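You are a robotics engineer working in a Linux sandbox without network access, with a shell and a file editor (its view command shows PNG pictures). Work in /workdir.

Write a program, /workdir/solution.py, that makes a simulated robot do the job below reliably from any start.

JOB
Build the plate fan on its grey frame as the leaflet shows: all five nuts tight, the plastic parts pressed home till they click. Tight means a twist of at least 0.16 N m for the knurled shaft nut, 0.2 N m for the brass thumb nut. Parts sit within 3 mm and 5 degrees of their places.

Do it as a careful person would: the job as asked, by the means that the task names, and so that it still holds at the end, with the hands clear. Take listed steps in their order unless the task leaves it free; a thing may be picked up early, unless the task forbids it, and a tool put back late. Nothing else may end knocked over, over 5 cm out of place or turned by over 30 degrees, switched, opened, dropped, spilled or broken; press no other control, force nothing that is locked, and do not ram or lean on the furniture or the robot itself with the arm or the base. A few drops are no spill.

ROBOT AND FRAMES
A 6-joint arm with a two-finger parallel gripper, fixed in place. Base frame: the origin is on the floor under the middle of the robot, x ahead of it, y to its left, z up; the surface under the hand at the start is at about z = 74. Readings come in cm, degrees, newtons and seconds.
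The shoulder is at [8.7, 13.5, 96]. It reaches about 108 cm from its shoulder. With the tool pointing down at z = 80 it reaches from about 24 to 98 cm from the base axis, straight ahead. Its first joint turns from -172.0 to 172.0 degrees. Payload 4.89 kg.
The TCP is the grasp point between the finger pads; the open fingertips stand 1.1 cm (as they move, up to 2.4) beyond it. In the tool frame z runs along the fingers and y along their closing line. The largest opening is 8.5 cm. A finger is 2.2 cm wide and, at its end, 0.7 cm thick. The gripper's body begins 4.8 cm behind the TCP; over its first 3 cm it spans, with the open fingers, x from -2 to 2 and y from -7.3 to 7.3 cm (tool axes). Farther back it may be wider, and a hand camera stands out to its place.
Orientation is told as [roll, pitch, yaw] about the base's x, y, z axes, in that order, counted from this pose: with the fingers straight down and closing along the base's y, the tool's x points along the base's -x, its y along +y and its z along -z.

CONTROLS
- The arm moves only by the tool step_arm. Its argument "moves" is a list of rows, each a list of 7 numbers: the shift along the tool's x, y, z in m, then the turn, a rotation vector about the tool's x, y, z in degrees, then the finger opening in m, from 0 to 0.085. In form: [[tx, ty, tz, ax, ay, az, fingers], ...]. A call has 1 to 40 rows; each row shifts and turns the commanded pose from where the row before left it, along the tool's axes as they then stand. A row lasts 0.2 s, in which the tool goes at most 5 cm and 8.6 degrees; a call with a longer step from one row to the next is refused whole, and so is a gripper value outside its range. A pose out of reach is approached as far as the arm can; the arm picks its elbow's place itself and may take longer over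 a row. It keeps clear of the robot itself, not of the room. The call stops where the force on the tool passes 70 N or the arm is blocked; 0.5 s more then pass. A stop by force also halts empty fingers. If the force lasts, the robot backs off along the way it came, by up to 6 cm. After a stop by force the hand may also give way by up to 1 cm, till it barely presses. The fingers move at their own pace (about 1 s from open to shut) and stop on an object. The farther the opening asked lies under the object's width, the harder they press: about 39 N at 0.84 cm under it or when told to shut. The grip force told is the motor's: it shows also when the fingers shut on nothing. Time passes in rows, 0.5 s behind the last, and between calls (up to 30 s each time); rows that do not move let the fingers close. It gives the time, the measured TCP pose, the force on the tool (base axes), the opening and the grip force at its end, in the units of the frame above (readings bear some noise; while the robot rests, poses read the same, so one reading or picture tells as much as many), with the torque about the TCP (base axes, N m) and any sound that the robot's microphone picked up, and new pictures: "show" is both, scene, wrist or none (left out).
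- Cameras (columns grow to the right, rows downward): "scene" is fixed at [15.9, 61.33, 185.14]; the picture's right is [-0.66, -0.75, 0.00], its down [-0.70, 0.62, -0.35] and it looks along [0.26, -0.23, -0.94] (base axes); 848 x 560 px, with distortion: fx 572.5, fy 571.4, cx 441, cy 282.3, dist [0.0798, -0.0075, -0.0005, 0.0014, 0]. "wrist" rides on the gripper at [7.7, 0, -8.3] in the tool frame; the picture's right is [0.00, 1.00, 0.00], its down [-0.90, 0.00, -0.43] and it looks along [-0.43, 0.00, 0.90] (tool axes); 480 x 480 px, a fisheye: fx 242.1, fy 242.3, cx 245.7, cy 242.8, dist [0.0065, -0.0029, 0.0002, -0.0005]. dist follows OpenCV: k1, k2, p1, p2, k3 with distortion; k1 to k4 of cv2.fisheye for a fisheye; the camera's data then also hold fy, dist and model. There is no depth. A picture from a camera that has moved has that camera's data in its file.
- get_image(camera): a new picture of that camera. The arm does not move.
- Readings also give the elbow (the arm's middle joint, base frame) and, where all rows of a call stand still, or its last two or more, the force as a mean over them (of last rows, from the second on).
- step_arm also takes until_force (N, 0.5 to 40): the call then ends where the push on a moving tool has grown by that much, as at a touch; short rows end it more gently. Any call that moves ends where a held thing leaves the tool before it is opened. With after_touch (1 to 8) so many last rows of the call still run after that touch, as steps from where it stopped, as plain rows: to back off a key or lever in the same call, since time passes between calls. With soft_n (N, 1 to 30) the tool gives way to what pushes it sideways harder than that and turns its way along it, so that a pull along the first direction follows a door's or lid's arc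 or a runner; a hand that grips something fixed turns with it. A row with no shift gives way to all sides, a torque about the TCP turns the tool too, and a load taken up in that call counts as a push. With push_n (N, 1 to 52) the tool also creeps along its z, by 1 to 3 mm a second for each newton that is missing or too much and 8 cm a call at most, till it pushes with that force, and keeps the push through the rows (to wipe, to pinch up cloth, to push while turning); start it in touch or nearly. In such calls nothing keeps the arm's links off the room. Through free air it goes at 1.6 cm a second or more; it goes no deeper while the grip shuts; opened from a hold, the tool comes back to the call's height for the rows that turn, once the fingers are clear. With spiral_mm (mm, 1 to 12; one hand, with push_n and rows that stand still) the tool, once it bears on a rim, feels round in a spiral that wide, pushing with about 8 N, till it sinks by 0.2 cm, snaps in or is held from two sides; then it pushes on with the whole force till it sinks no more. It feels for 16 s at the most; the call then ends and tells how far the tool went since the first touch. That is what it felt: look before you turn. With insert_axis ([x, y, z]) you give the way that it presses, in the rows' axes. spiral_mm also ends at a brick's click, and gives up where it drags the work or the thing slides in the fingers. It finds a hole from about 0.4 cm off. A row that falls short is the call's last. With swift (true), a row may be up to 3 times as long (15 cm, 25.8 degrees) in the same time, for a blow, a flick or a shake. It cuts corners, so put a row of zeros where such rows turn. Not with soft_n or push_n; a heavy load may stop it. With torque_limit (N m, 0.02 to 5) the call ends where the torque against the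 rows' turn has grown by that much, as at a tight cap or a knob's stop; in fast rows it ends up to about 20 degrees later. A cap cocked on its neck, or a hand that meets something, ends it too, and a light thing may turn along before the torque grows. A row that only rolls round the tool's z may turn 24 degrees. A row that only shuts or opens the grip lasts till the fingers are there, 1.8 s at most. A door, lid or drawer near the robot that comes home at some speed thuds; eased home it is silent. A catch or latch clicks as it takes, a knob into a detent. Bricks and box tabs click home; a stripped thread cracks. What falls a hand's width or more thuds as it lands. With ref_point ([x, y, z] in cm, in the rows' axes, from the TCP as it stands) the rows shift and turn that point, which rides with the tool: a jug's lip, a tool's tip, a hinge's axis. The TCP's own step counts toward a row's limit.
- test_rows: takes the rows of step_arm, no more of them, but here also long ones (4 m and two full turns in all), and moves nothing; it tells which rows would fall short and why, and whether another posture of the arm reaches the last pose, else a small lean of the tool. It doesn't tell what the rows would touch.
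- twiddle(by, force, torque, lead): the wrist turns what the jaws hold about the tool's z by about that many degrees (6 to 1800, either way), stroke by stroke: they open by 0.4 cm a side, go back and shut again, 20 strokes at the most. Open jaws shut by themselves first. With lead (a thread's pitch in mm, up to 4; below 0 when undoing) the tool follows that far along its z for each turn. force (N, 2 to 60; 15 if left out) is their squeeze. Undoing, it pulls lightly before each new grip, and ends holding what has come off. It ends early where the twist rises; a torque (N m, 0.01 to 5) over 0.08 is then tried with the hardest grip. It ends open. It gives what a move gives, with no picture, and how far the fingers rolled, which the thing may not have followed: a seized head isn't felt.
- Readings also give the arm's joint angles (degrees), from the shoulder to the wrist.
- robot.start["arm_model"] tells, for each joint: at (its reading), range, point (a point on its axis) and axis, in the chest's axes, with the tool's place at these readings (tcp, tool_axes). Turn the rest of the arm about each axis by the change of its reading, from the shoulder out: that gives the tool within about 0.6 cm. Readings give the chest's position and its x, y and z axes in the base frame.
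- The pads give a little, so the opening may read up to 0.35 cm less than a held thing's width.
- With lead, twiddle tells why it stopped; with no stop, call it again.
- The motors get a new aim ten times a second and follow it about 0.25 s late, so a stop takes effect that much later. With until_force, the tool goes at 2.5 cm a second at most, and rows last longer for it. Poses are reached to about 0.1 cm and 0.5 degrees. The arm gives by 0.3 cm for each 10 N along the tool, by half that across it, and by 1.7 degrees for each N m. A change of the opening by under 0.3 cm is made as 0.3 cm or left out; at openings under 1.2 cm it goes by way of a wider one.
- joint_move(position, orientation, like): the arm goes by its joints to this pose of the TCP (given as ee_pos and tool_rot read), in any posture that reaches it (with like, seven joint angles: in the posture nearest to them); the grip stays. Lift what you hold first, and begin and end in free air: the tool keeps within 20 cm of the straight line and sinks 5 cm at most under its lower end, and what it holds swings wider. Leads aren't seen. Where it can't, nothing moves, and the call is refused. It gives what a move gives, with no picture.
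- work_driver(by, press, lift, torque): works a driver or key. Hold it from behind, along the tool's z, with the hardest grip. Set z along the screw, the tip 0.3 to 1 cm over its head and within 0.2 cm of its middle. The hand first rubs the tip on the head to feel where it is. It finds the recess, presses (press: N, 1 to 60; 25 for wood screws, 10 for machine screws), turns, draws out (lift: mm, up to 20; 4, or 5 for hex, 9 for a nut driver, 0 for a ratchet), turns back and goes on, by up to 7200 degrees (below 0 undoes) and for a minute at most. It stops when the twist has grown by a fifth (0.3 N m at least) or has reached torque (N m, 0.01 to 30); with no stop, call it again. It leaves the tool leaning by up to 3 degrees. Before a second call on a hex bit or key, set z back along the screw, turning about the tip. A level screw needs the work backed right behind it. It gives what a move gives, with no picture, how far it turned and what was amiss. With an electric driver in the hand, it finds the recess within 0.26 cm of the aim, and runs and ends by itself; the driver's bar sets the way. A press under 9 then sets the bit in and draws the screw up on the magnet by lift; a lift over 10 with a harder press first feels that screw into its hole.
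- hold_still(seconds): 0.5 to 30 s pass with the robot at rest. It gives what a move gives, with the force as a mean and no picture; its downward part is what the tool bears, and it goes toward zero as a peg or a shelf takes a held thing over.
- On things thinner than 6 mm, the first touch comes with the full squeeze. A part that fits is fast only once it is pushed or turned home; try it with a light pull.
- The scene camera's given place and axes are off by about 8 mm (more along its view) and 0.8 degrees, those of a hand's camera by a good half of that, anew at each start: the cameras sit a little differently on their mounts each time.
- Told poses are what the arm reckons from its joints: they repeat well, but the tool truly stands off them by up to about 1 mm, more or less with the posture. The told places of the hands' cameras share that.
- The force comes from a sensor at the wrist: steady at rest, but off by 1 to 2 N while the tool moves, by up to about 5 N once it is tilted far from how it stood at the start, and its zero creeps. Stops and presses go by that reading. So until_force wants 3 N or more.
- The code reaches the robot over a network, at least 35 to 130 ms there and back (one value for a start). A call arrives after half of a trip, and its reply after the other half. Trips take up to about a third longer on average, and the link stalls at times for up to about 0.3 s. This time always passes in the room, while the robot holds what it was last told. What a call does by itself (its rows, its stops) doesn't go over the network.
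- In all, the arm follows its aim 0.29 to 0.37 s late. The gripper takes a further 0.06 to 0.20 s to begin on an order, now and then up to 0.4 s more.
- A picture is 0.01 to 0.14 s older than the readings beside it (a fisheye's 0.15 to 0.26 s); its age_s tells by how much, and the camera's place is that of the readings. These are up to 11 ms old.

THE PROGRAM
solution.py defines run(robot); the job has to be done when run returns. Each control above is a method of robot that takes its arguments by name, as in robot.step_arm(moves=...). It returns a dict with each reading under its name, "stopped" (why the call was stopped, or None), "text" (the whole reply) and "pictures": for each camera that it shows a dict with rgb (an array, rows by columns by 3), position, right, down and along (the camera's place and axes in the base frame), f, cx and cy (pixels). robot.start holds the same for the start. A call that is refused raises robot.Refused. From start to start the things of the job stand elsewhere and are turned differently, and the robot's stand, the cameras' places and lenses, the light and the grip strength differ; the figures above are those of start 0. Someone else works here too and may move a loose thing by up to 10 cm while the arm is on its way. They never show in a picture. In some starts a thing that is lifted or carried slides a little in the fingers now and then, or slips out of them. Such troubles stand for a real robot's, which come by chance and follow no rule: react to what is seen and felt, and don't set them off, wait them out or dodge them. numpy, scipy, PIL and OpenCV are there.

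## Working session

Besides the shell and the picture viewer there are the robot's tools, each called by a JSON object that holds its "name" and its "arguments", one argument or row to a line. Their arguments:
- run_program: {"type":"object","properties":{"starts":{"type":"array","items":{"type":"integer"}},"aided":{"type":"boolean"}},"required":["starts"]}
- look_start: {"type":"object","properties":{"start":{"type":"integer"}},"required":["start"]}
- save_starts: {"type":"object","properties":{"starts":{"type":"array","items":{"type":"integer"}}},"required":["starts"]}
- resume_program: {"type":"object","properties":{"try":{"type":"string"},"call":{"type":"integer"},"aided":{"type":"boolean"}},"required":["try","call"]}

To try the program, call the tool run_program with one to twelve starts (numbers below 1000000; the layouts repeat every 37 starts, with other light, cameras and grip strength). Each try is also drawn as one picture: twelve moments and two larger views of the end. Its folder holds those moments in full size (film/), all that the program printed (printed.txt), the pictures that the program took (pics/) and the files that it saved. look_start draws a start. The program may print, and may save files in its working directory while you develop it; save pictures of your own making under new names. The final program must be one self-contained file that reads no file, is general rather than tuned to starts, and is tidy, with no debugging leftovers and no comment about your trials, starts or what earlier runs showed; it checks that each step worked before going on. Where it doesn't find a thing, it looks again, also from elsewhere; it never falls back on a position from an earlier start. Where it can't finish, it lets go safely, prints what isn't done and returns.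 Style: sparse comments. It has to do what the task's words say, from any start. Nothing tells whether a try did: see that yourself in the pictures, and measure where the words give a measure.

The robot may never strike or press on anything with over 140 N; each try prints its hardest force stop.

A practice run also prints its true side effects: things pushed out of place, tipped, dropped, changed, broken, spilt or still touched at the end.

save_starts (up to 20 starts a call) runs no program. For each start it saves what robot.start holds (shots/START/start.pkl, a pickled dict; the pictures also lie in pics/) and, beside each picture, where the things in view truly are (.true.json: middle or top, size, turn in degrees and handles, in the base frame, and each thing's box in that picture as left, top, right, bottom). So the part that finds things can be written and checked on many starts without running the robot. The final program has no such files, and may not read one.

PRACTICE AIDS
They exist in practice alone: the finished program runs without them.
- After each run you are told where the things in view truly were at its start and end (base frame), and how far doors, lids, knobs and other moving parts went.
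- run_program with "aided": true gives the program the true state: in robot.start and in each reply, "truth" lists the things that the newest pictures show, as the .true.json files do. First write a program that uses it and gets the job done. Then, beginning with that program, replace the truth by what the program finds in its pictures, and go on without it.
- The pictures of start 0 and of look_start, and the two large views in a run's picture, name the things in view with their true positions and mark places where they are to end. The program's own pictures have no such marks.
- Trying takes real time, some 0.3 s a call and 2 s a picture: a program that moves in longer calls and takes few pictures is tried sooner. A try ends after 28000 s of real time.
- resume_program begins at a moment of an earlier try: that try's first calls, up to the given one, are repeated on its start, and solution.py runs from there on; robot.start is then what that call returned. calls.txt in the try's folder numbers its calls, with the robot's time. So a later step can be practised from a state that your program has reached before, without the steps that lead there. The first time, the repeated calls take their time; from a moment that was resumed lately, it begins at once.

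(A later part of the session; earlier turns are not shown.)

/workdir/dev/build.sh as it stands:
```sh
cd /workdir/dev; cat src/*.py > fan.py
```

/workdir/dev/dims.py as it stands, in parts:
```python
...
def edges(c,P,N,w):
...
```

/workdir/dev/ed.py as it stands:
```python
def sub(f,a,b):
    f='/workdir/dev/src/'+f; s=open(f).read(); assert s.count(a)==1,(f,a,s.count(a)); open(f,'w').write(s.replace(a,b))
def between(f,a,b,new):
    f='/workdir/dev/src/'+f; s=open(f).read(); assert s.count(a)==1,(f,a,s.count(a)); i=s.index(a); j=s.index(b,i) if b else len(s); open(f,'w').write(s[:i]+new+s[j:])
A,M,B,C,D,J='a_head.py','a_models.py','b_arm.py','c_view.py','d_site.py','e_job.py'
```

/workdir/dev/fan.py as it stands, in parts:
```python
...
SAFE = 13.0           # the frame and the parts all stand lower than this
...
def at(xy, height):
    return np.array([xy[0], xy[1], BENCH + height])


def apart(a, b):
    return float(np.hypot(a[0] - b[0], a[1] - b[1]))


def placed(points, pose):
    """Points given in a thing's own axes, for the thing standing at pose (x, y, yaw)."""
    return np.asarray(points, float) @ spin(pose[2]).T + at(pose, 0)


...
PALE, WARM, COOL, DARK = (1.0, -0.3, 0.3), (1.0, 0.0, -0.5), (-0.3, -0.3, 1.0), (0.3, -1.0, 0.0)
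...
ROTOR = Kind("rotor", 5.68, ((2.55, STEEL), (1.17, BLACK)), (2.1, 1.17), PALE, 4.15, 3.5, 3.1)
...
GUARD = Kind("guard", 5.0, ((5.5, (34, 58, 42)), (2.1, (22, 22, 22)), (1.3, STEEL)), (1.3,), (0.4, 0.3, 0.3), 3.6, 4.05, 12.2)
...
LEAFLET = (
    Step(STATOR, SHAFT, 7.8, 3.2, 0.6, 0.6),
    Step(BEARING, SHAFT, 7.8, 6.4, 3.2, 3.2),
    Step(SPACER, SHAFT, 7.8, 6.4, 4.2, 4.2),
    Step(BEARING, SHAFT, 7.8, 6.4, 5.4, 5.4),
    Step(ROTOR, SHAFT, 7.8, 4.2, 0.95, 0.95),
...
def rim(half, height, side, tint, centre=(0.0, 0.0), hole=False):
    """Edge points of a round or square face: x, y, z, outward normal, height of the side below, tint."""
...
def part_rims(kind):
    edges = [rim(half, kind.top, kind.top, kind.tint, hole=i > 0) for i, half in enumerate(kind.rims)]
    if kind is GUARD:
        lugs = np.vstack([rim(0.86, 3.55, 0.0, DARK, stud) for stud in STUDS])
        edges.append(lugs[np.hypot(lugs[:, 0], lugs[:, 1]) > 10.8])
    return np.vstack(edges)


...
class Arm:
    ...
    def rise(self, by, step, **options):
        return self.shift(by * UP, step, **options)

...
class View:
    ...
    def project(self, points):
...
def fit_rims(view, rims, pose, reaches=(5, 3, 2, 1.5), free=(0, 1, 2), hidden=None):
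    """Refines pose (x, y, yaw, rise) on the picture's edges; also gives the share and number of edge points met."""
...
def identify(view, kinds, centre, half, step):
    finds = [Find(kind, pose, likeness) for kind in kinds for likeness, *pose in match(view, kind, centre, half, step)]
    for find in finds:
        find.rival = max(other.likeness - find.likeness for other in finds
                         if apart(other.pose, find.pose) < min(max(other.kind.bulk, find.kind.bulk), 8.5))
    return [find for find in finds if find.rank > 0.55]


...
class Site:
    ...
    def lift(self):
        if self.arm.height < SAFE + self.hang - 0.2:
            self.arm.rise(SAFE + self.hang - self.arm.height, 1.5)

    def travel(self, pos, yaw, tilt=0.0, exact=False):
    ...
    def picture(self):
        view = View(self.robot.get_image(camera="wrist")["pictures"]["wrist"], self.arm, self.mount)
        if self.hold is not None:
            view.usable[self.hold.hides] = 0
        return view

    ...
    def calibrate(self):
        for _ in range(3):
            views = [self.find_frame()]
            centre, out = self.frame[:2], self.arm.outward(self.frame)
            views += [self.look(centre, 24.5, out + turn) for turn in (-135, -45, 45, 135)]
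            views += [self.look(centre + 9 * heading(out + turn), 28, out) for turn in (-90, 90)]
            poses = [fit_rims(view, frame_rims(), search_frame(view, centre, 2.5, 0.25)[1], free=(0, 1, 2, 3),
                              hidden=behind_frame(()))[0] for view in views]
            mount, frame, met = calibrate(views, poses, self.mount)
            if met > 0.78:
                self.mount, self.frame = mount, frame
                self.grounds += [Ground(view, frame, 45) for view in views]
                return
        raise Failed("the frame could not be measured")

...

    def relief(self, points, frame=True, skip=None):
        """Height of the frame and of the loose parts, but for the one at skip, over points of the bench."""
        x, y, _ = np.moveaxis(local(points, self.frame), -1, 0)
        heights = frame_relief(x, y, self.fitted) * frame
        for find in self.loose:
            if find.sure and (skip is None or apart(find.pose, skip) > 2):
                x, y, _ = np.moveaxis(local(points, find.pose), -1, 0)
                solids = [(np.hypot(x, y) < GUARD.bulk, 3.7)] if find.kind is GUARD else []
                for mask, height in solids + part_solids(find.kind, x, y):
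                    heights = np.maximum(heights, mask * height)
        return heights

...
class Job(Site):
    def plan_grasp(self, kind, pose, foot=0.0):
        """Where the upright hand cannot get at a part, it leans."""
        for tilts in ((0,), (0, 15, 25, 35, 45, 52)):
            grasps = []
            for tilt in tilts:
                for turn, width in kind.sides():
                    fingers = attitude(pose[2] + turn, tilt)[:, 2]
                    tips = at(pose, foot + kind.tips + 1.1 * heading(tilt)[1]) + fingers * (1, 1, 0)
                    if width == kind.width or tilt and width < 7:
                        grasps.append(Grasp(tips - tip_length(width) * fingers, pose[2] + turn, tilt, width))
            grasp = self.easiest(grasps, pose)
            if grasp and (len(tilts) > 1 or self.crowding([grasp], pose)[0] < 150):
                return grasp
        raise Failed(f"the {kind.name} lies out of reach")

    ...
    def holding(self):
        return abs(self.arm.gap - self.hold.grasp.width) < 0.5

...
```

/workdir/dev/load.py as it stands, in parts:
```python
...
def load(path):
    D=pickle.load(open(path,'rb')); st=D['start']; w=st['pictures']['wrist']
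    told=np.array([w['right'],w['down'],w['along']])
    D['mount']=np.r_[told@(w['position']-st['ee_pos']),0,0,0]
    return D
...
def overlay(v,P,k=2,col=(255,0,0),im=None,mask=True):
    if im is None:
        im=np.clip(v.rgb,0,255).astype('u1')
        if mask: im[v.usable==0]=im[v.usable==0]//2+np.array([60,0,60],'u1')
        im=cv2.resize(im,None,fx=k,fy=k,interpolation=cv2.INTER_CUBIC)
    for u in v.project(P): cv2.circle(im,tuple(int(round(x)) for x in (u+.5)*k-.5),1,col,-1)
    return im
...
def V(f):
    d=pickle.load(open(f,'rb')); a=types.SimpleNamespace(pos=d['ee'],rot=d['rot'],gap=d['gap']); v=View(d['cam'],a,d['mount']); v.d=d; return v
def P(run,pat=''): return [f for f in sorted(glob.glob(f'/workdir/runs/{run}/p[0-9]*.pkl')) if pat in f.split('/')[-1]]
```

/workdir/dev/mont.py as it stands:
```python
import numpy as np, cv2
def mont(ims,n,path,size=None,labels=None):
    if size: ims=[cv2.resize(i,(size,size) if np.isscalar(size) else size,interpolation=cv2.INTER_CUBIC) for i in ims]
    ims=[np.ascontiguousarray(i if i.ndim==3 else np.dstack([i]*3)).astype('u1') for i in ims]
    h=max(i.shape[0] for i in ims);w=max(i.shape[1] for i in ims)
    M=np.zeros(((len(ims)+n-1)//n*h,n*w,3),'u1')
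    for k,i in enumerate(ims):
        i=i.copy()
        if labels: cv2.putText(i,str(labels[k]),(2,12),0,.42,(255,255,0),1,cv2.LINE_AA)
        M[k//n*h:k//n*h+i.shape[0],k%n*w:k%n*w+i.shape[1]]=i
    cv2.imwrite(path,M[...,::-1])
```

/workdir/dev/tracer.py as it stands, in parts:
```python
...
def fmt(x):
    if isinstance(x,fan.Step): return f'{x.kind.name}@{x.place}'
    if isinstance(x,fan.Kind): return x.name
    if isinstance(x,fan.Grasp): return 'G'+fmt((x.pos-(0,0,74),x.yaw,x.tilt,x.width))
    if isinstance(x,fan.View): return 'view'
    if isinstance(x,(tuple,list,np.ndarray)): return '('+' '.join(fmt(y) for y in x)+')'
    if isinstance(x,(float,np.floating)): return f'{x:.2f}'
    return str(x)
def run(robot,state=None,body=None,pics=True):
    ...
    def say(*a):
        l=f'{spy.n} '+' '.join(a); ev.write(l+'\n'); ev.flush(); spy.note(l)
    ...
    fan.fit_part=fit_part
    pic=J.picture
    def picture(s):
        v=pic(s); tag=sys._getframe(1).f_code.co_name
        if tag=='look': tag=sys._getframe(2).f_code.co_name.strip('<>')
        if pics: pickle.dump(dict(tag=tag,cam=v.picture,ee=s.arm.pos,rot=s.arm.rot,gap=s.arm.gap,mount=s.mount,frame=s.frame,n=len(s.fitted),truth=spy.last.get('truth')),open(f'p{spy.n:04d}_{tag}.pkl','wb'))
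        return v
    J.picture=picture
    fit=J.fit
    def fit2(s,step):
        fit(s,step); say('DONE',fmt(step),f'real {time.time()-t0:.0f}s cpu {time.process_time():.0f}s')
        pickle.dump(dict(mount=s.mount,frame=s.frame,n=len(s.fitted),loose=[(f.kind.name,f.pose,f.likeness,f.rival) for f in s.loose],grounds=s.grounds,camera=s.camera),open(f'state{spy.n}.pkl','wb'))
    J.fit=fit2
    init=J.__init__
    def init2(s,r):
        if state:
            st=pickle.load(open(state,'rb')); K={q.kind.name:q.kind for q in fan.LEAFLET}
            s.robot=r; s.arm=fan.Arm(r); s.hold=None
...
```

View /workdir/dev/a.png

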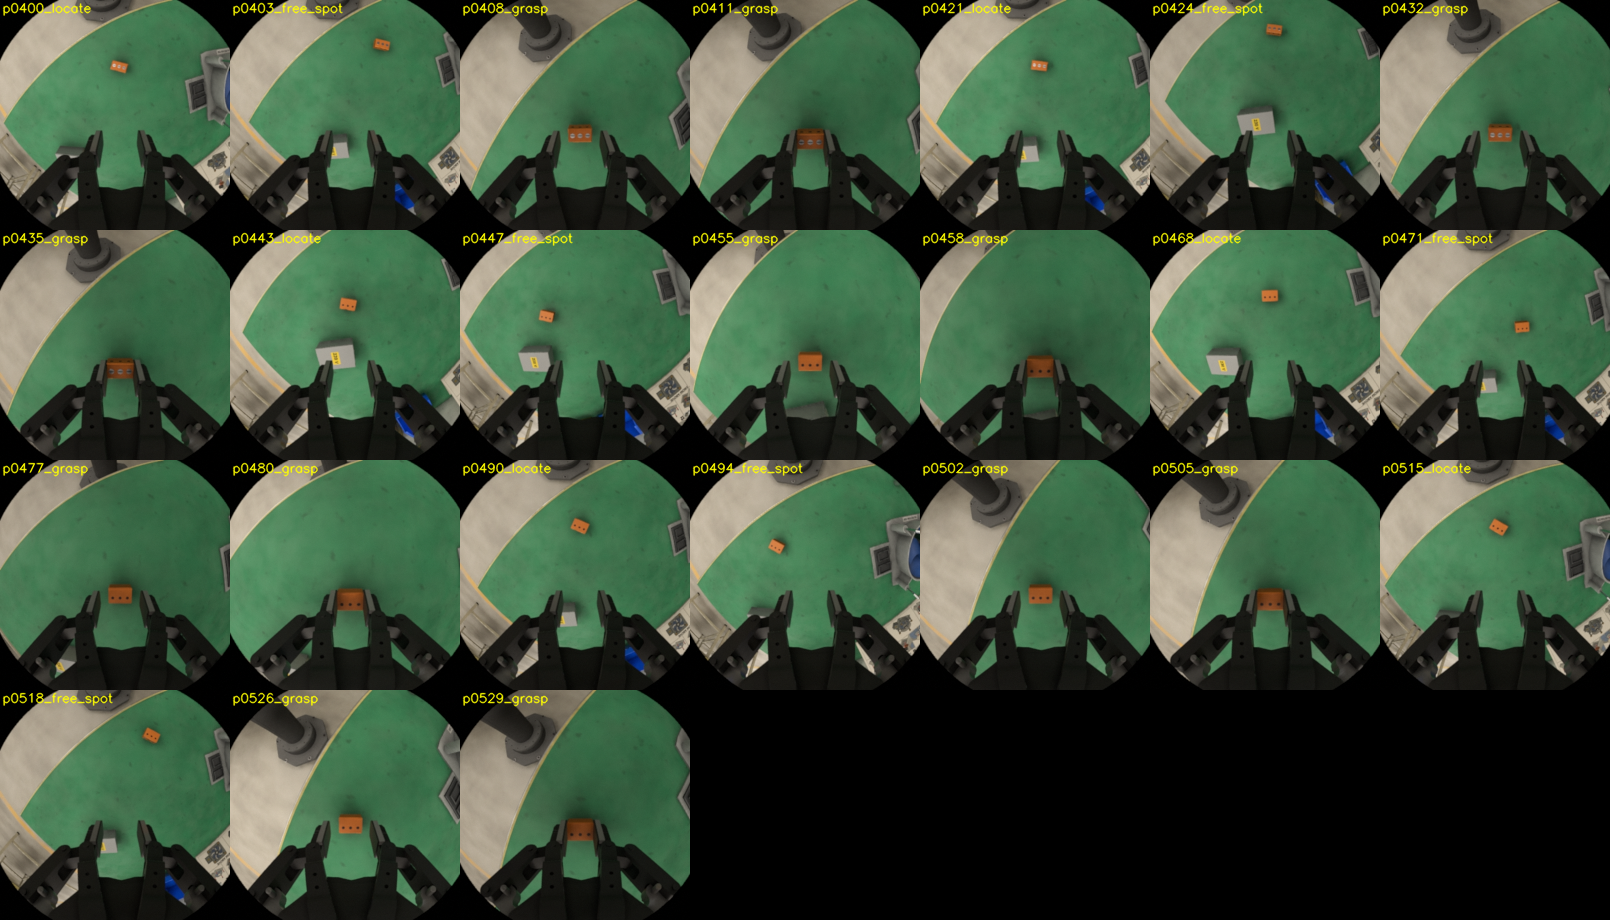

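```bash
cd /workdir; grep -E "locate nose" runs/017_start2/events.txt; grep -E "locate bearing" runs/017_start6/events.txt; for s in 6 7 3; do echo == $s; grep -E "locate term|put_down" runs/017_start$s/events.txt | tail -19 | awk '/put_down/{gsub(/[()]/,"");x=$3;y=$4} /locate/{gsub(/[()]/,""); if(x!="") printf "(%.2f %.2f) ", $6-x,$7-y} END{print ""}'; done; cd dev; cat > t4.py <<'E'
from load import *
ims=[]
for s in (2,3,6,7,9,10):
  for f in P(f'017_start{s}','locate')+P(f'017_start{s}','grasp'):
    d=pickle.load(open(f,'rb'))
    if d['n']!=4 or d['gap']<5 and 'grasp' in f: continue
    v=V(f); t=[q for q in d['truth'] if 'rotor' in q['name']][0]; c=(*t['centre'][:2],0)
    R=part_rims(ROTOR); n=len(rim(2.1,0,0,PALE)); o=[]
    for r in (R,R[:n],R[n:],np.vstack([R[n:],rim(3.1,0.3,0.3,PALE)])):
        p,sh,m=fit_rims(v,r,c,(3,2,1.5),(0,1)); o.append(f'{(p[:2]-c[:2]).round(2)} {sh:.2f} {m}')
    print(s,f[-16:-4],' | '.join(o))
    if s in(2,7,6) and len(ims)<8:
        u=v.project(at(c,4)).astype(int); ims.append(overlay(v,placed(R[::3,:3],c),k=4,mask=False)[max(0,u[1]*4-300):u[1]*4+300,max(0,u[0]*4-300):u[0]*4+300])
mont(ims,4,'a.png',size=380)
E
python3 t4.py
```

```text
370 locate nose cap -> (48.50 -8.04 0.00) 
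385 locate nose cap -> (48.70 1.10 0.00) 
80 locate bearing -> (66.41 2.83 0.00) 
95 locate bearing -> (74.96 5.78 0.00) 
121 locate bearing -> (71.43 14.20 0.00) 
186 locate bearing -> (40.79 -15.00 0.00) 
== 6
(0.03 -0.06) (-0.08 -0.04) (-0.03 -0.12) (-0.06 0.01) (0.02 -0.07) (0.08 -0.03) (-0.03 0.03) (-0.02 -0.01) (-0.05 0.01) 
== 7
(-0.01 -0.02) (0.07 -0.07) (0.23 -0.04) (0.11 -0.02) (0.08 -0.02) (1.87 -0.13) (-0.28 -0.08) (-0.14 0.16) (0.12 -0.13) 
== 3
(0.23 -0.07) (0.13 -0.05) (0.02 -0.02) (0.22 -0.06) (0.08 -0.11) (0.17 -0.07) (0.02 -0.05) (0.06 0.01) (0.08 -0.02) 
2 p0257_locate [-0.07  0.09] 0.37 24 | [ 0.06 -0.03] 0.31 14 | [0.01 0.09] 1.00 19 | [0.  0.1] 0.25 19
2 /p0268_grasp [0.11 0.05] 0.51 39 | [ 0.1  -0.04] 0.48 21 | [0.11 0.05] 1.00 32 | [0.1  0.05] 0.47 35
3 p0163_locate [ 0.04 -0.06] 0.50 32 | [ 0.14 -0.04] 0.47 21 | [ 0.04 -0.07] 1.00 19 | [ 0.24 -0.05] 0.32 24
3 /p0172_grasp [ 0.06 -0.07] 0.42 32 | [-0.03 -0.08] 0.48 21 | [ 0.07 -0.07] 1.00 33 | [ 0.07 -0.07] 0.45 34
6 p0215_locate [0.03 0.01] 0.48 31 | [ 0.11 -0.1 ] 0.49 22 | [0.03 0.01] 1.00 19 | [0.03 0.01] 0.25 19
6 p0235_locate [0.02 0.03] 0.56 41 | [-0.06 -0.05] 0.49 22 | [0.02 0.03] 1.00 28 | [0.03 0.02] 0.60 51
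6 p0253_locate [-0.04 -0.  ] 0.53 34 | [-0.08 -0.09] 0.42 19 | [-0.02 -0.01] 1.00 18 | [0.02 0.16] 0.45 33
6 /p0225_grasp [0.04 0.01] 0.53 42 | [-0.02 -0.06] 0.38 17 | [0.05 0.  ] 1.00 34 | [0.05 0.  ] 0.49 37
6 /p0242_grasp [0.01 0.  ] 0.48 38 | [-0.03 -0.09] 0.38 17 | [ 0.01 -0.  ] 1.00 34 | [ 0.01 -0.  ] 0.49 37
6 /p0261_grasp [-0.   -0.01] 0.48 38 | [-0.08 -0.06] 0.42 19 | [ 0.   -0.01] 1.00 34 | [ 0.   -0.01] 0.47 36
7 p0165_locate [ 0.   -0.05] 0.50 31 | [-0.07 -0.07] 0.36 16 | [-0.   -0.03] 0.94 17 | [ 0.11 -0.2 ] 0.26 20
7 /p0174_grasp [0.04 0.02] 0.49 38 | [ 0.06 -0.07] 0.45 20 | [0.04 0.01] 1.00 34 | [0.04 0.01] 0.47 36
9 p0155_locate [-0.01  0.  ] 0.47 30 | [0.13 0.01] 0.44 20 | [-0.01  0.  ] 1.00 19 | [-0.07  0.16] 0.41 31
9 /p0161_grasp [-0.01 -0.02] 0.46 36 | [ 0.   -0.12] 0.42 19 | [-0.01 -0.03] 1.00 34 | [-0.01 -0.03] 0.45 34
10 p0164_locate [0. 0.] 0.00 0 | [0. 0.] 0.00 0 | [0. 0.] 0.00 0 | [0. 0.] 0.00 0Traceback (most recent call last):
  File "/workdir/dev/t4.py", line 7, in <module>
    v=V(f); t=[q for q in d['truth'] if 'rotor' in q['name']][0]; c=(*t['centre'][:2],0)
              ~~~~~~~~~~~~~~~~~~~~~~~~~~~~~~~~~~~~~~~~~~~~~~~^^^
IndexError: list index out of range
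```

View /workdir/dev/a.png

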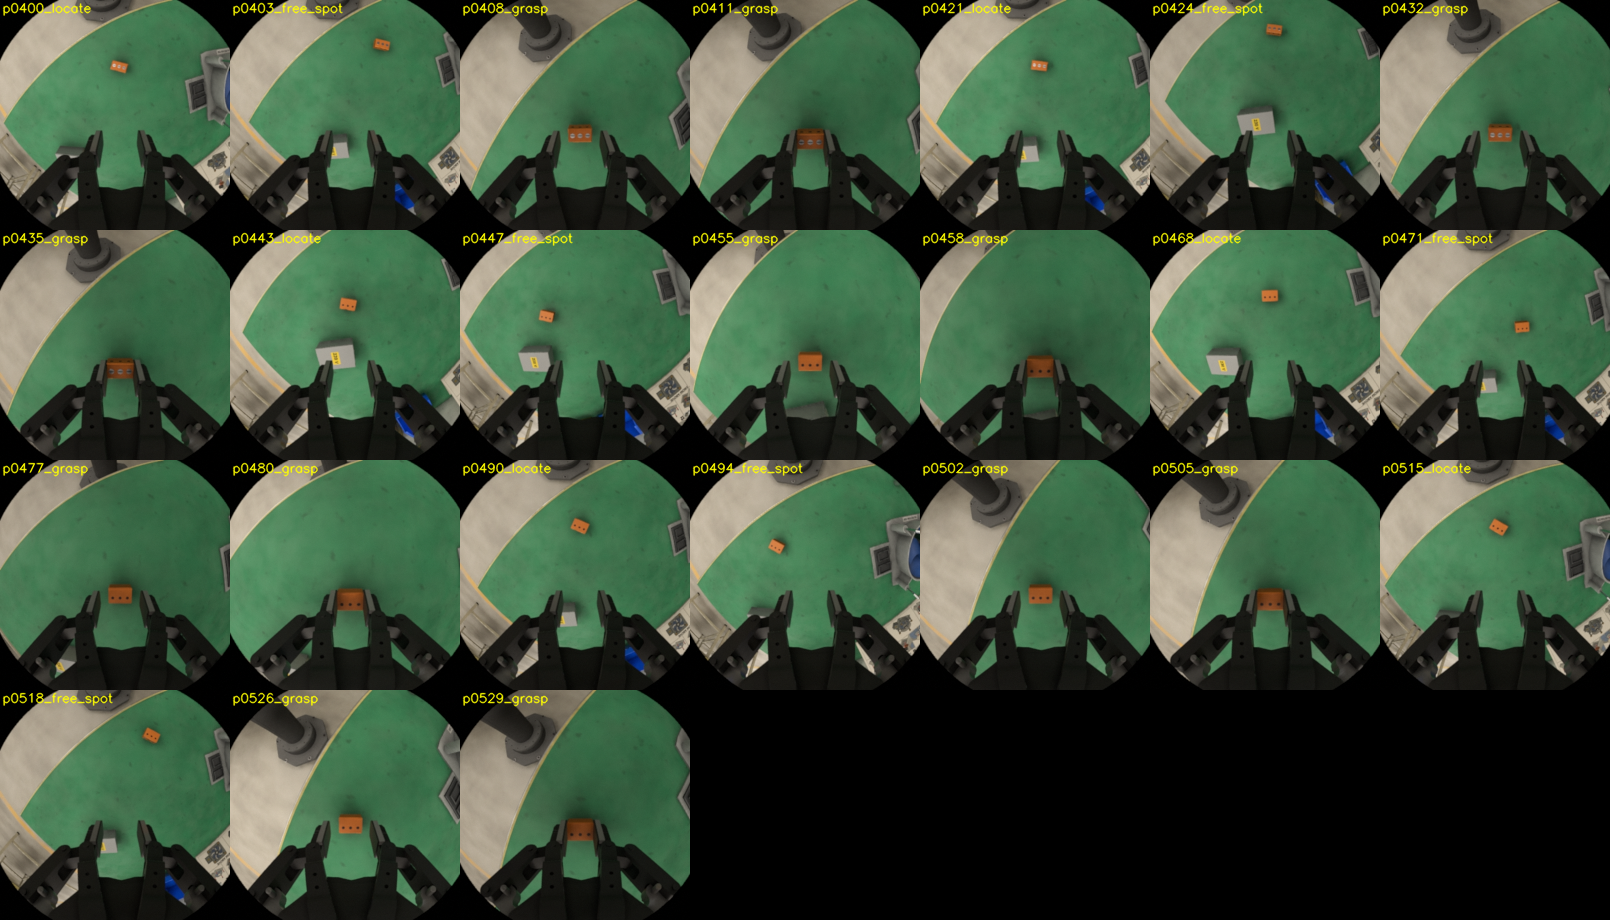

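```bash
cd /workdir; sed -n '/^80 locate/,/^121 locate/p' runs/017_start6/events.txt | cut -c1-150; grep -E "^(9[0-9]|10[0-3]) " runs/017_start6/log.txt | cut -c1-90; cd dev; cat > t4.py <<'E'
from load import *
import types
st=pickle.load(open(sorted(glob.glob('/workdir/runs/017_start6/state*.pkl'),key=lambda f:int(f.split('state')[-1][:-4]))[0],'rb'))
print([(a,np.round(b,1).tolist(),round(c,2),round(d,2)) for a,b,c,d in st['loose'] if apart(b,(75,5.8))<20])
v=V(P('017_start6','p0095')[0]); print([(f.kind.name,np.round(f.pose,1).tolist(),round(f.likeness,2),round(f.rival,2)) for f in identify(v,{s.kind for s in LEAFLET[1:]},(75,5.8),13,.1)])
mont([v.picture['rgb']],1,'a.png',size=600)
E
python3 t4.py
```

```text
80 locate bearing -> (66.41 2.83 0.00) 
81 plan_grasp bearing (66.41 2.83 0.00) -> G((66.41 2.83 2.52) 120.00 0 3.20) 
90 fit_part bearing d(0.00 0.00 0.00) 0.00
90 grasp bearing (66.41 2.83 0.00) G((66.41 2.83 2.52) 120.00 0 3.20) -> False gap 4.85 yaw 120 tilt -0 
95 fit_part bearing d(0.05 0.05 0.00) 0.92
95 locate bearing -> (74.96 5.78 0.00) 
97 plan_grasp bearing (74.96 5.78 0.00) -> G((74.16 6.45 2.50) 140.00 52 3.20) 
99 free_spot bearing (74.96 5.78 0.00) -> (71.43 14.31 74.00) 
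108 fit_part bearing d(-0.08 0.07 0.00) 0.87
110 close_on G((74.16 6.45 2.50) 140.00 52 3.20) -> True 
112 grasp bearing (74.96 5.78 0.00) G((74.16 6.45 2.50) 140.00 52 3.20) -> True gap 3.11 yaw 140 tilt 52 (-1.19 0.00 2.35)
119 put_down (71.43 14.31 74.00) -> None 
121 fit_part bearing d(-0.00 -0.01 0.00) 0.95
121 locate bearing -> (71.43 14.20 0.00) 
90 get_  {'camera': 'wrist'}
91 step 8  p[66.37, 2.83, 15.95] r[-0.1, -0.2, 120.3] F[0.0, 0.3, -0.4] M[-0.08, 0.02, -0.
92 step 22  p[73.94, 1.51, 16.07] r[0.0, 0.1, -9.8] F[0.0, 0.1, -0.2] M[-0.04, 0.01, 0.03]
93 get_  {'camera': 'wrist'}
94 step 6  p[82.54, 5.01, 16.12] r[0.3, 0.1, -6.3] F[-0.3, -0.4, -0.2] M[0.02, -0.05, 0.01
95 get_  {'camera': 'wrist'}
96 test 2 
97 test 7 
98 step 6  p[78.98, 14.49, 17.36] r[0.3, 0.0, 0.8] F[0.3, -0.2, 0.1] M[0.0, 0.05, 0.02] g4
99 get_  {'camera': 'wrist'}
100 step 1  p[78.97, 14.49, 17.36] r[0.3, 0.0, 0.8] F[0.2, -0.2, 0.1] M[0.02, 0.07, 0.02] 
101 step 25  p[74.23, 6.48, 15.97] r[-0.3, 51.8, 139.9] F[2.1, -1.0, -1.4] M[-0.13, 0.11, 
102 step 23 {'until_force': 6} p[74.22, 6.51, 4.61] r[-0.3, 51.8, 139.9] F[1.8, -1.1, -1.4
103 step 4  p[74.21, 6.5, 4.04] r[-0.3, 51.8, 139.9] F[1.6, -1.2, -1.5] M[-0.12, 0.04, 0.0
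[('capacitor', [81.6, -2.3, 13.0], 0.72, 0.0), ('guard', [91.9, 1.4, 0.0], 0.83, 0.0), ('sleeve', [65.4, 9.5, 0.0], 0.89, 0.0), ('sleeve', [73.1, 1.6, 0.0], 0.89, 0.0), ('thumb nut', [79.8, 15.6, 0.0], 0.96, 0.0), ('bearing', [66.5, 2.9, 0.0], 0.87, 0.0), ('terminal block', [77.0, -5.9, 116.6], 0.74, 0.0), ('capacitor', [85.2, 5.6, 51.8], 0.71, 0.02), ('guard', [84.6, -2.1, 0.0], 0.72, 0.0), ('sleeve', [73.1, 1.4, 0.0], 0.93, 0.0), ('sleeve', [65.5, 9.4, 0.0], 0.9, 0.0), ('sleeve', [59.0, 4.0, 0.0], 0.9, 0.0), ('sleeve', [69.8, -3.9, 0.0], 0.89, 0.0), ('thumb nut', [79.7, 15.5, 0.0], 0.93, 0.0), ('thumb nut', [76.8, -6.3, 0.0], 0.91, 0.0), ('cover', [64.7, -9.4, 129.6], 0.77, 0.0), ('bearing', [66.4, 2.7, 0.0], 0.94, 0.0), ('spacer', [61.1, -0.2, 0.0], 0.88, 0.0), ('capacitor', [81.4, -1.9, 13.0], 0.74, 0.0), ('capacitor', [89.4, 11.9, 116.6], 0.61, 0.0), ('guard', [92.3, 1.0, 0.0], 0.9, 0.0), ('sleeve', [73.2, 1.5, 0.0], 0.91, 0.0), ('thumb nut', [79.8, 15.6, 0.0], 0.9, 0.0), ('thumb nut', [77.1, -6.3, 0.0], 0.78, 0.0), ('terminal block', [77.4, -6.1, 116.6], 0.73, 0.04), ('sleeve', [58.9, 3.9, 0.0], 0.9, 0.0), ('sleeve', [69.7, -3.9, 0.0], 0.88, 0.0), ('sleeve', [70.1, -8.0, 0.0], 0.64, 0.0), ('bearing', [66.5, 2.7, 0.0], 0.9, 0.0), ('rotor', [63.4, -9.7, 0.0], 0.77, 0.0), ('spacer', [61.0, -0.2, 0.0], 0.82, 0.0), ('capacitor', [88.0, -6.8, 155.5], 0.72, 0.05), ('guard', [87.2, -6.7, 0.0], 0.77, 0.0), ('thumb nut', [77.0, -6.5, 0.0], 0.89, 0.0), ('terminal block', [77.0, -6.8, 103.7], 0.78, 0.11)]
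[('sleeve', [73.1, 1.5, 0.0], 0.92, 0.0), ('sleeve', [65.5, 9.5, 0.0], 0.9, 0.0), ('sleeve', [69.8, -3.9, 0.0], 0.88, 0.0), ('thumb nut', [79.8, 15.5, 0.0], 0.94, 0.0), ('thumb nut', [76.9, -6.4, 0.0], 0.88, 0.0), ('bearing', [75.0, 5.8, 0.0], 0.92, 0.0), ('guard', [86.0, 5.8, 0.0], 0.67, 0.0)]
```

View /workdir/dev/a.png

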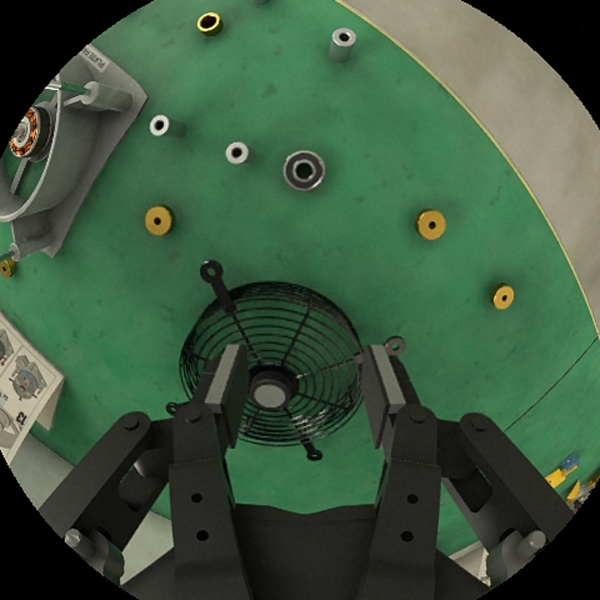

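```bash
cd /workdir/dev; python3 - <<'E'
from ed import *
sub(M,'''    if kind is GUARD:
        lugs = np.vstack''','''    if kind is ROTOR:
        return edges[1]
    if kind is GUARD:
        lugs = np.vstack''')
sub(J,'if width == kind.width or tilt and width < 7','if width < kind.width + 0.1 or tilt and width < 7')
sub(D,'''        if self.arm.height < SAFE + self.hang - 0.2:
            self.arm.rise(SAFE + self.hang - self.arm.height, 1.5)
''','''        for _ in range(3):
            if self.arm.height < SAFE + self.hang - 0.4:
                self.arm.rise(SAFE + self.hang - self.arm.height, 1.5)
''')
sub(D,'''    def relief(self''','''    def known(self):
        """The likeliest finds, one for each place and no more of a kind than are still to be fitted."""
        left, kept = [step.kind for step in LEAFLET[len(self.fitted):]], []
        for find in sorted(self.loose, key=lambda find: -find.likeness):
            if find.sure and find.kind in left and all(apart(find.pose, other.pose) > 1.5 for other in kept):
                kept.append(find)
                left.remove(find.kind)
        return kept

    def relief(self''')
sub(D,'''        for find in self.loose:
            if find.sure and (skip is None or apart(find.pose, skip) > 2):''','''        for find in self.known():
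            if skip is None or apart(find.pose, skip) > 1.5:''')
sub(D,'def relief(self, points, frame=True, skip=None)','def relief(self, points, skip=None)')
sub(D,'self.fitted) * frame','self.fitted) * 1.0')
s=open('tracer.py').read()
s=s.replace("    fit=J.fit\n","""    holding=J.holding
    def holding2(s):
        r=holding(s)
        if not r and not getattr(s.hold,'told',0):
            s.hold.told=1; o=spy.get_image(camera='wrist'); key={'shaft nut':'shaft nut','thumb nut':'thumb'}.get(s.hold.kind.name,s.hold.kind.name)
            pickle.dump(dict(tag='slip',cam=o['pictures']['wrist'],ee=s.arm.pos,rot=s.arm.rot,gap=s.arm.gap,mount=s.mount,frame=s.frame,n=len(s.fitted),truth=o.get('truth')),open(f'p{spy.n:04d}_slip.pkl','wb'))
            say('SLIP False',s.hold.kind.name,'tcp',fmt(s.arm.pos-(0,0,74)),'src',fmt(s.hold.source),str([(q['centre'],q['tilt']) for q in o.get('truth',[]) if key in q['name']]))
        return r
    J.holding=holding2
    fit=J.fit
""",1)
open('tracer.py','w').write(s)
E
sh build.sh; python3 -c "import fan,tracer"
```

```text
(no output)
```

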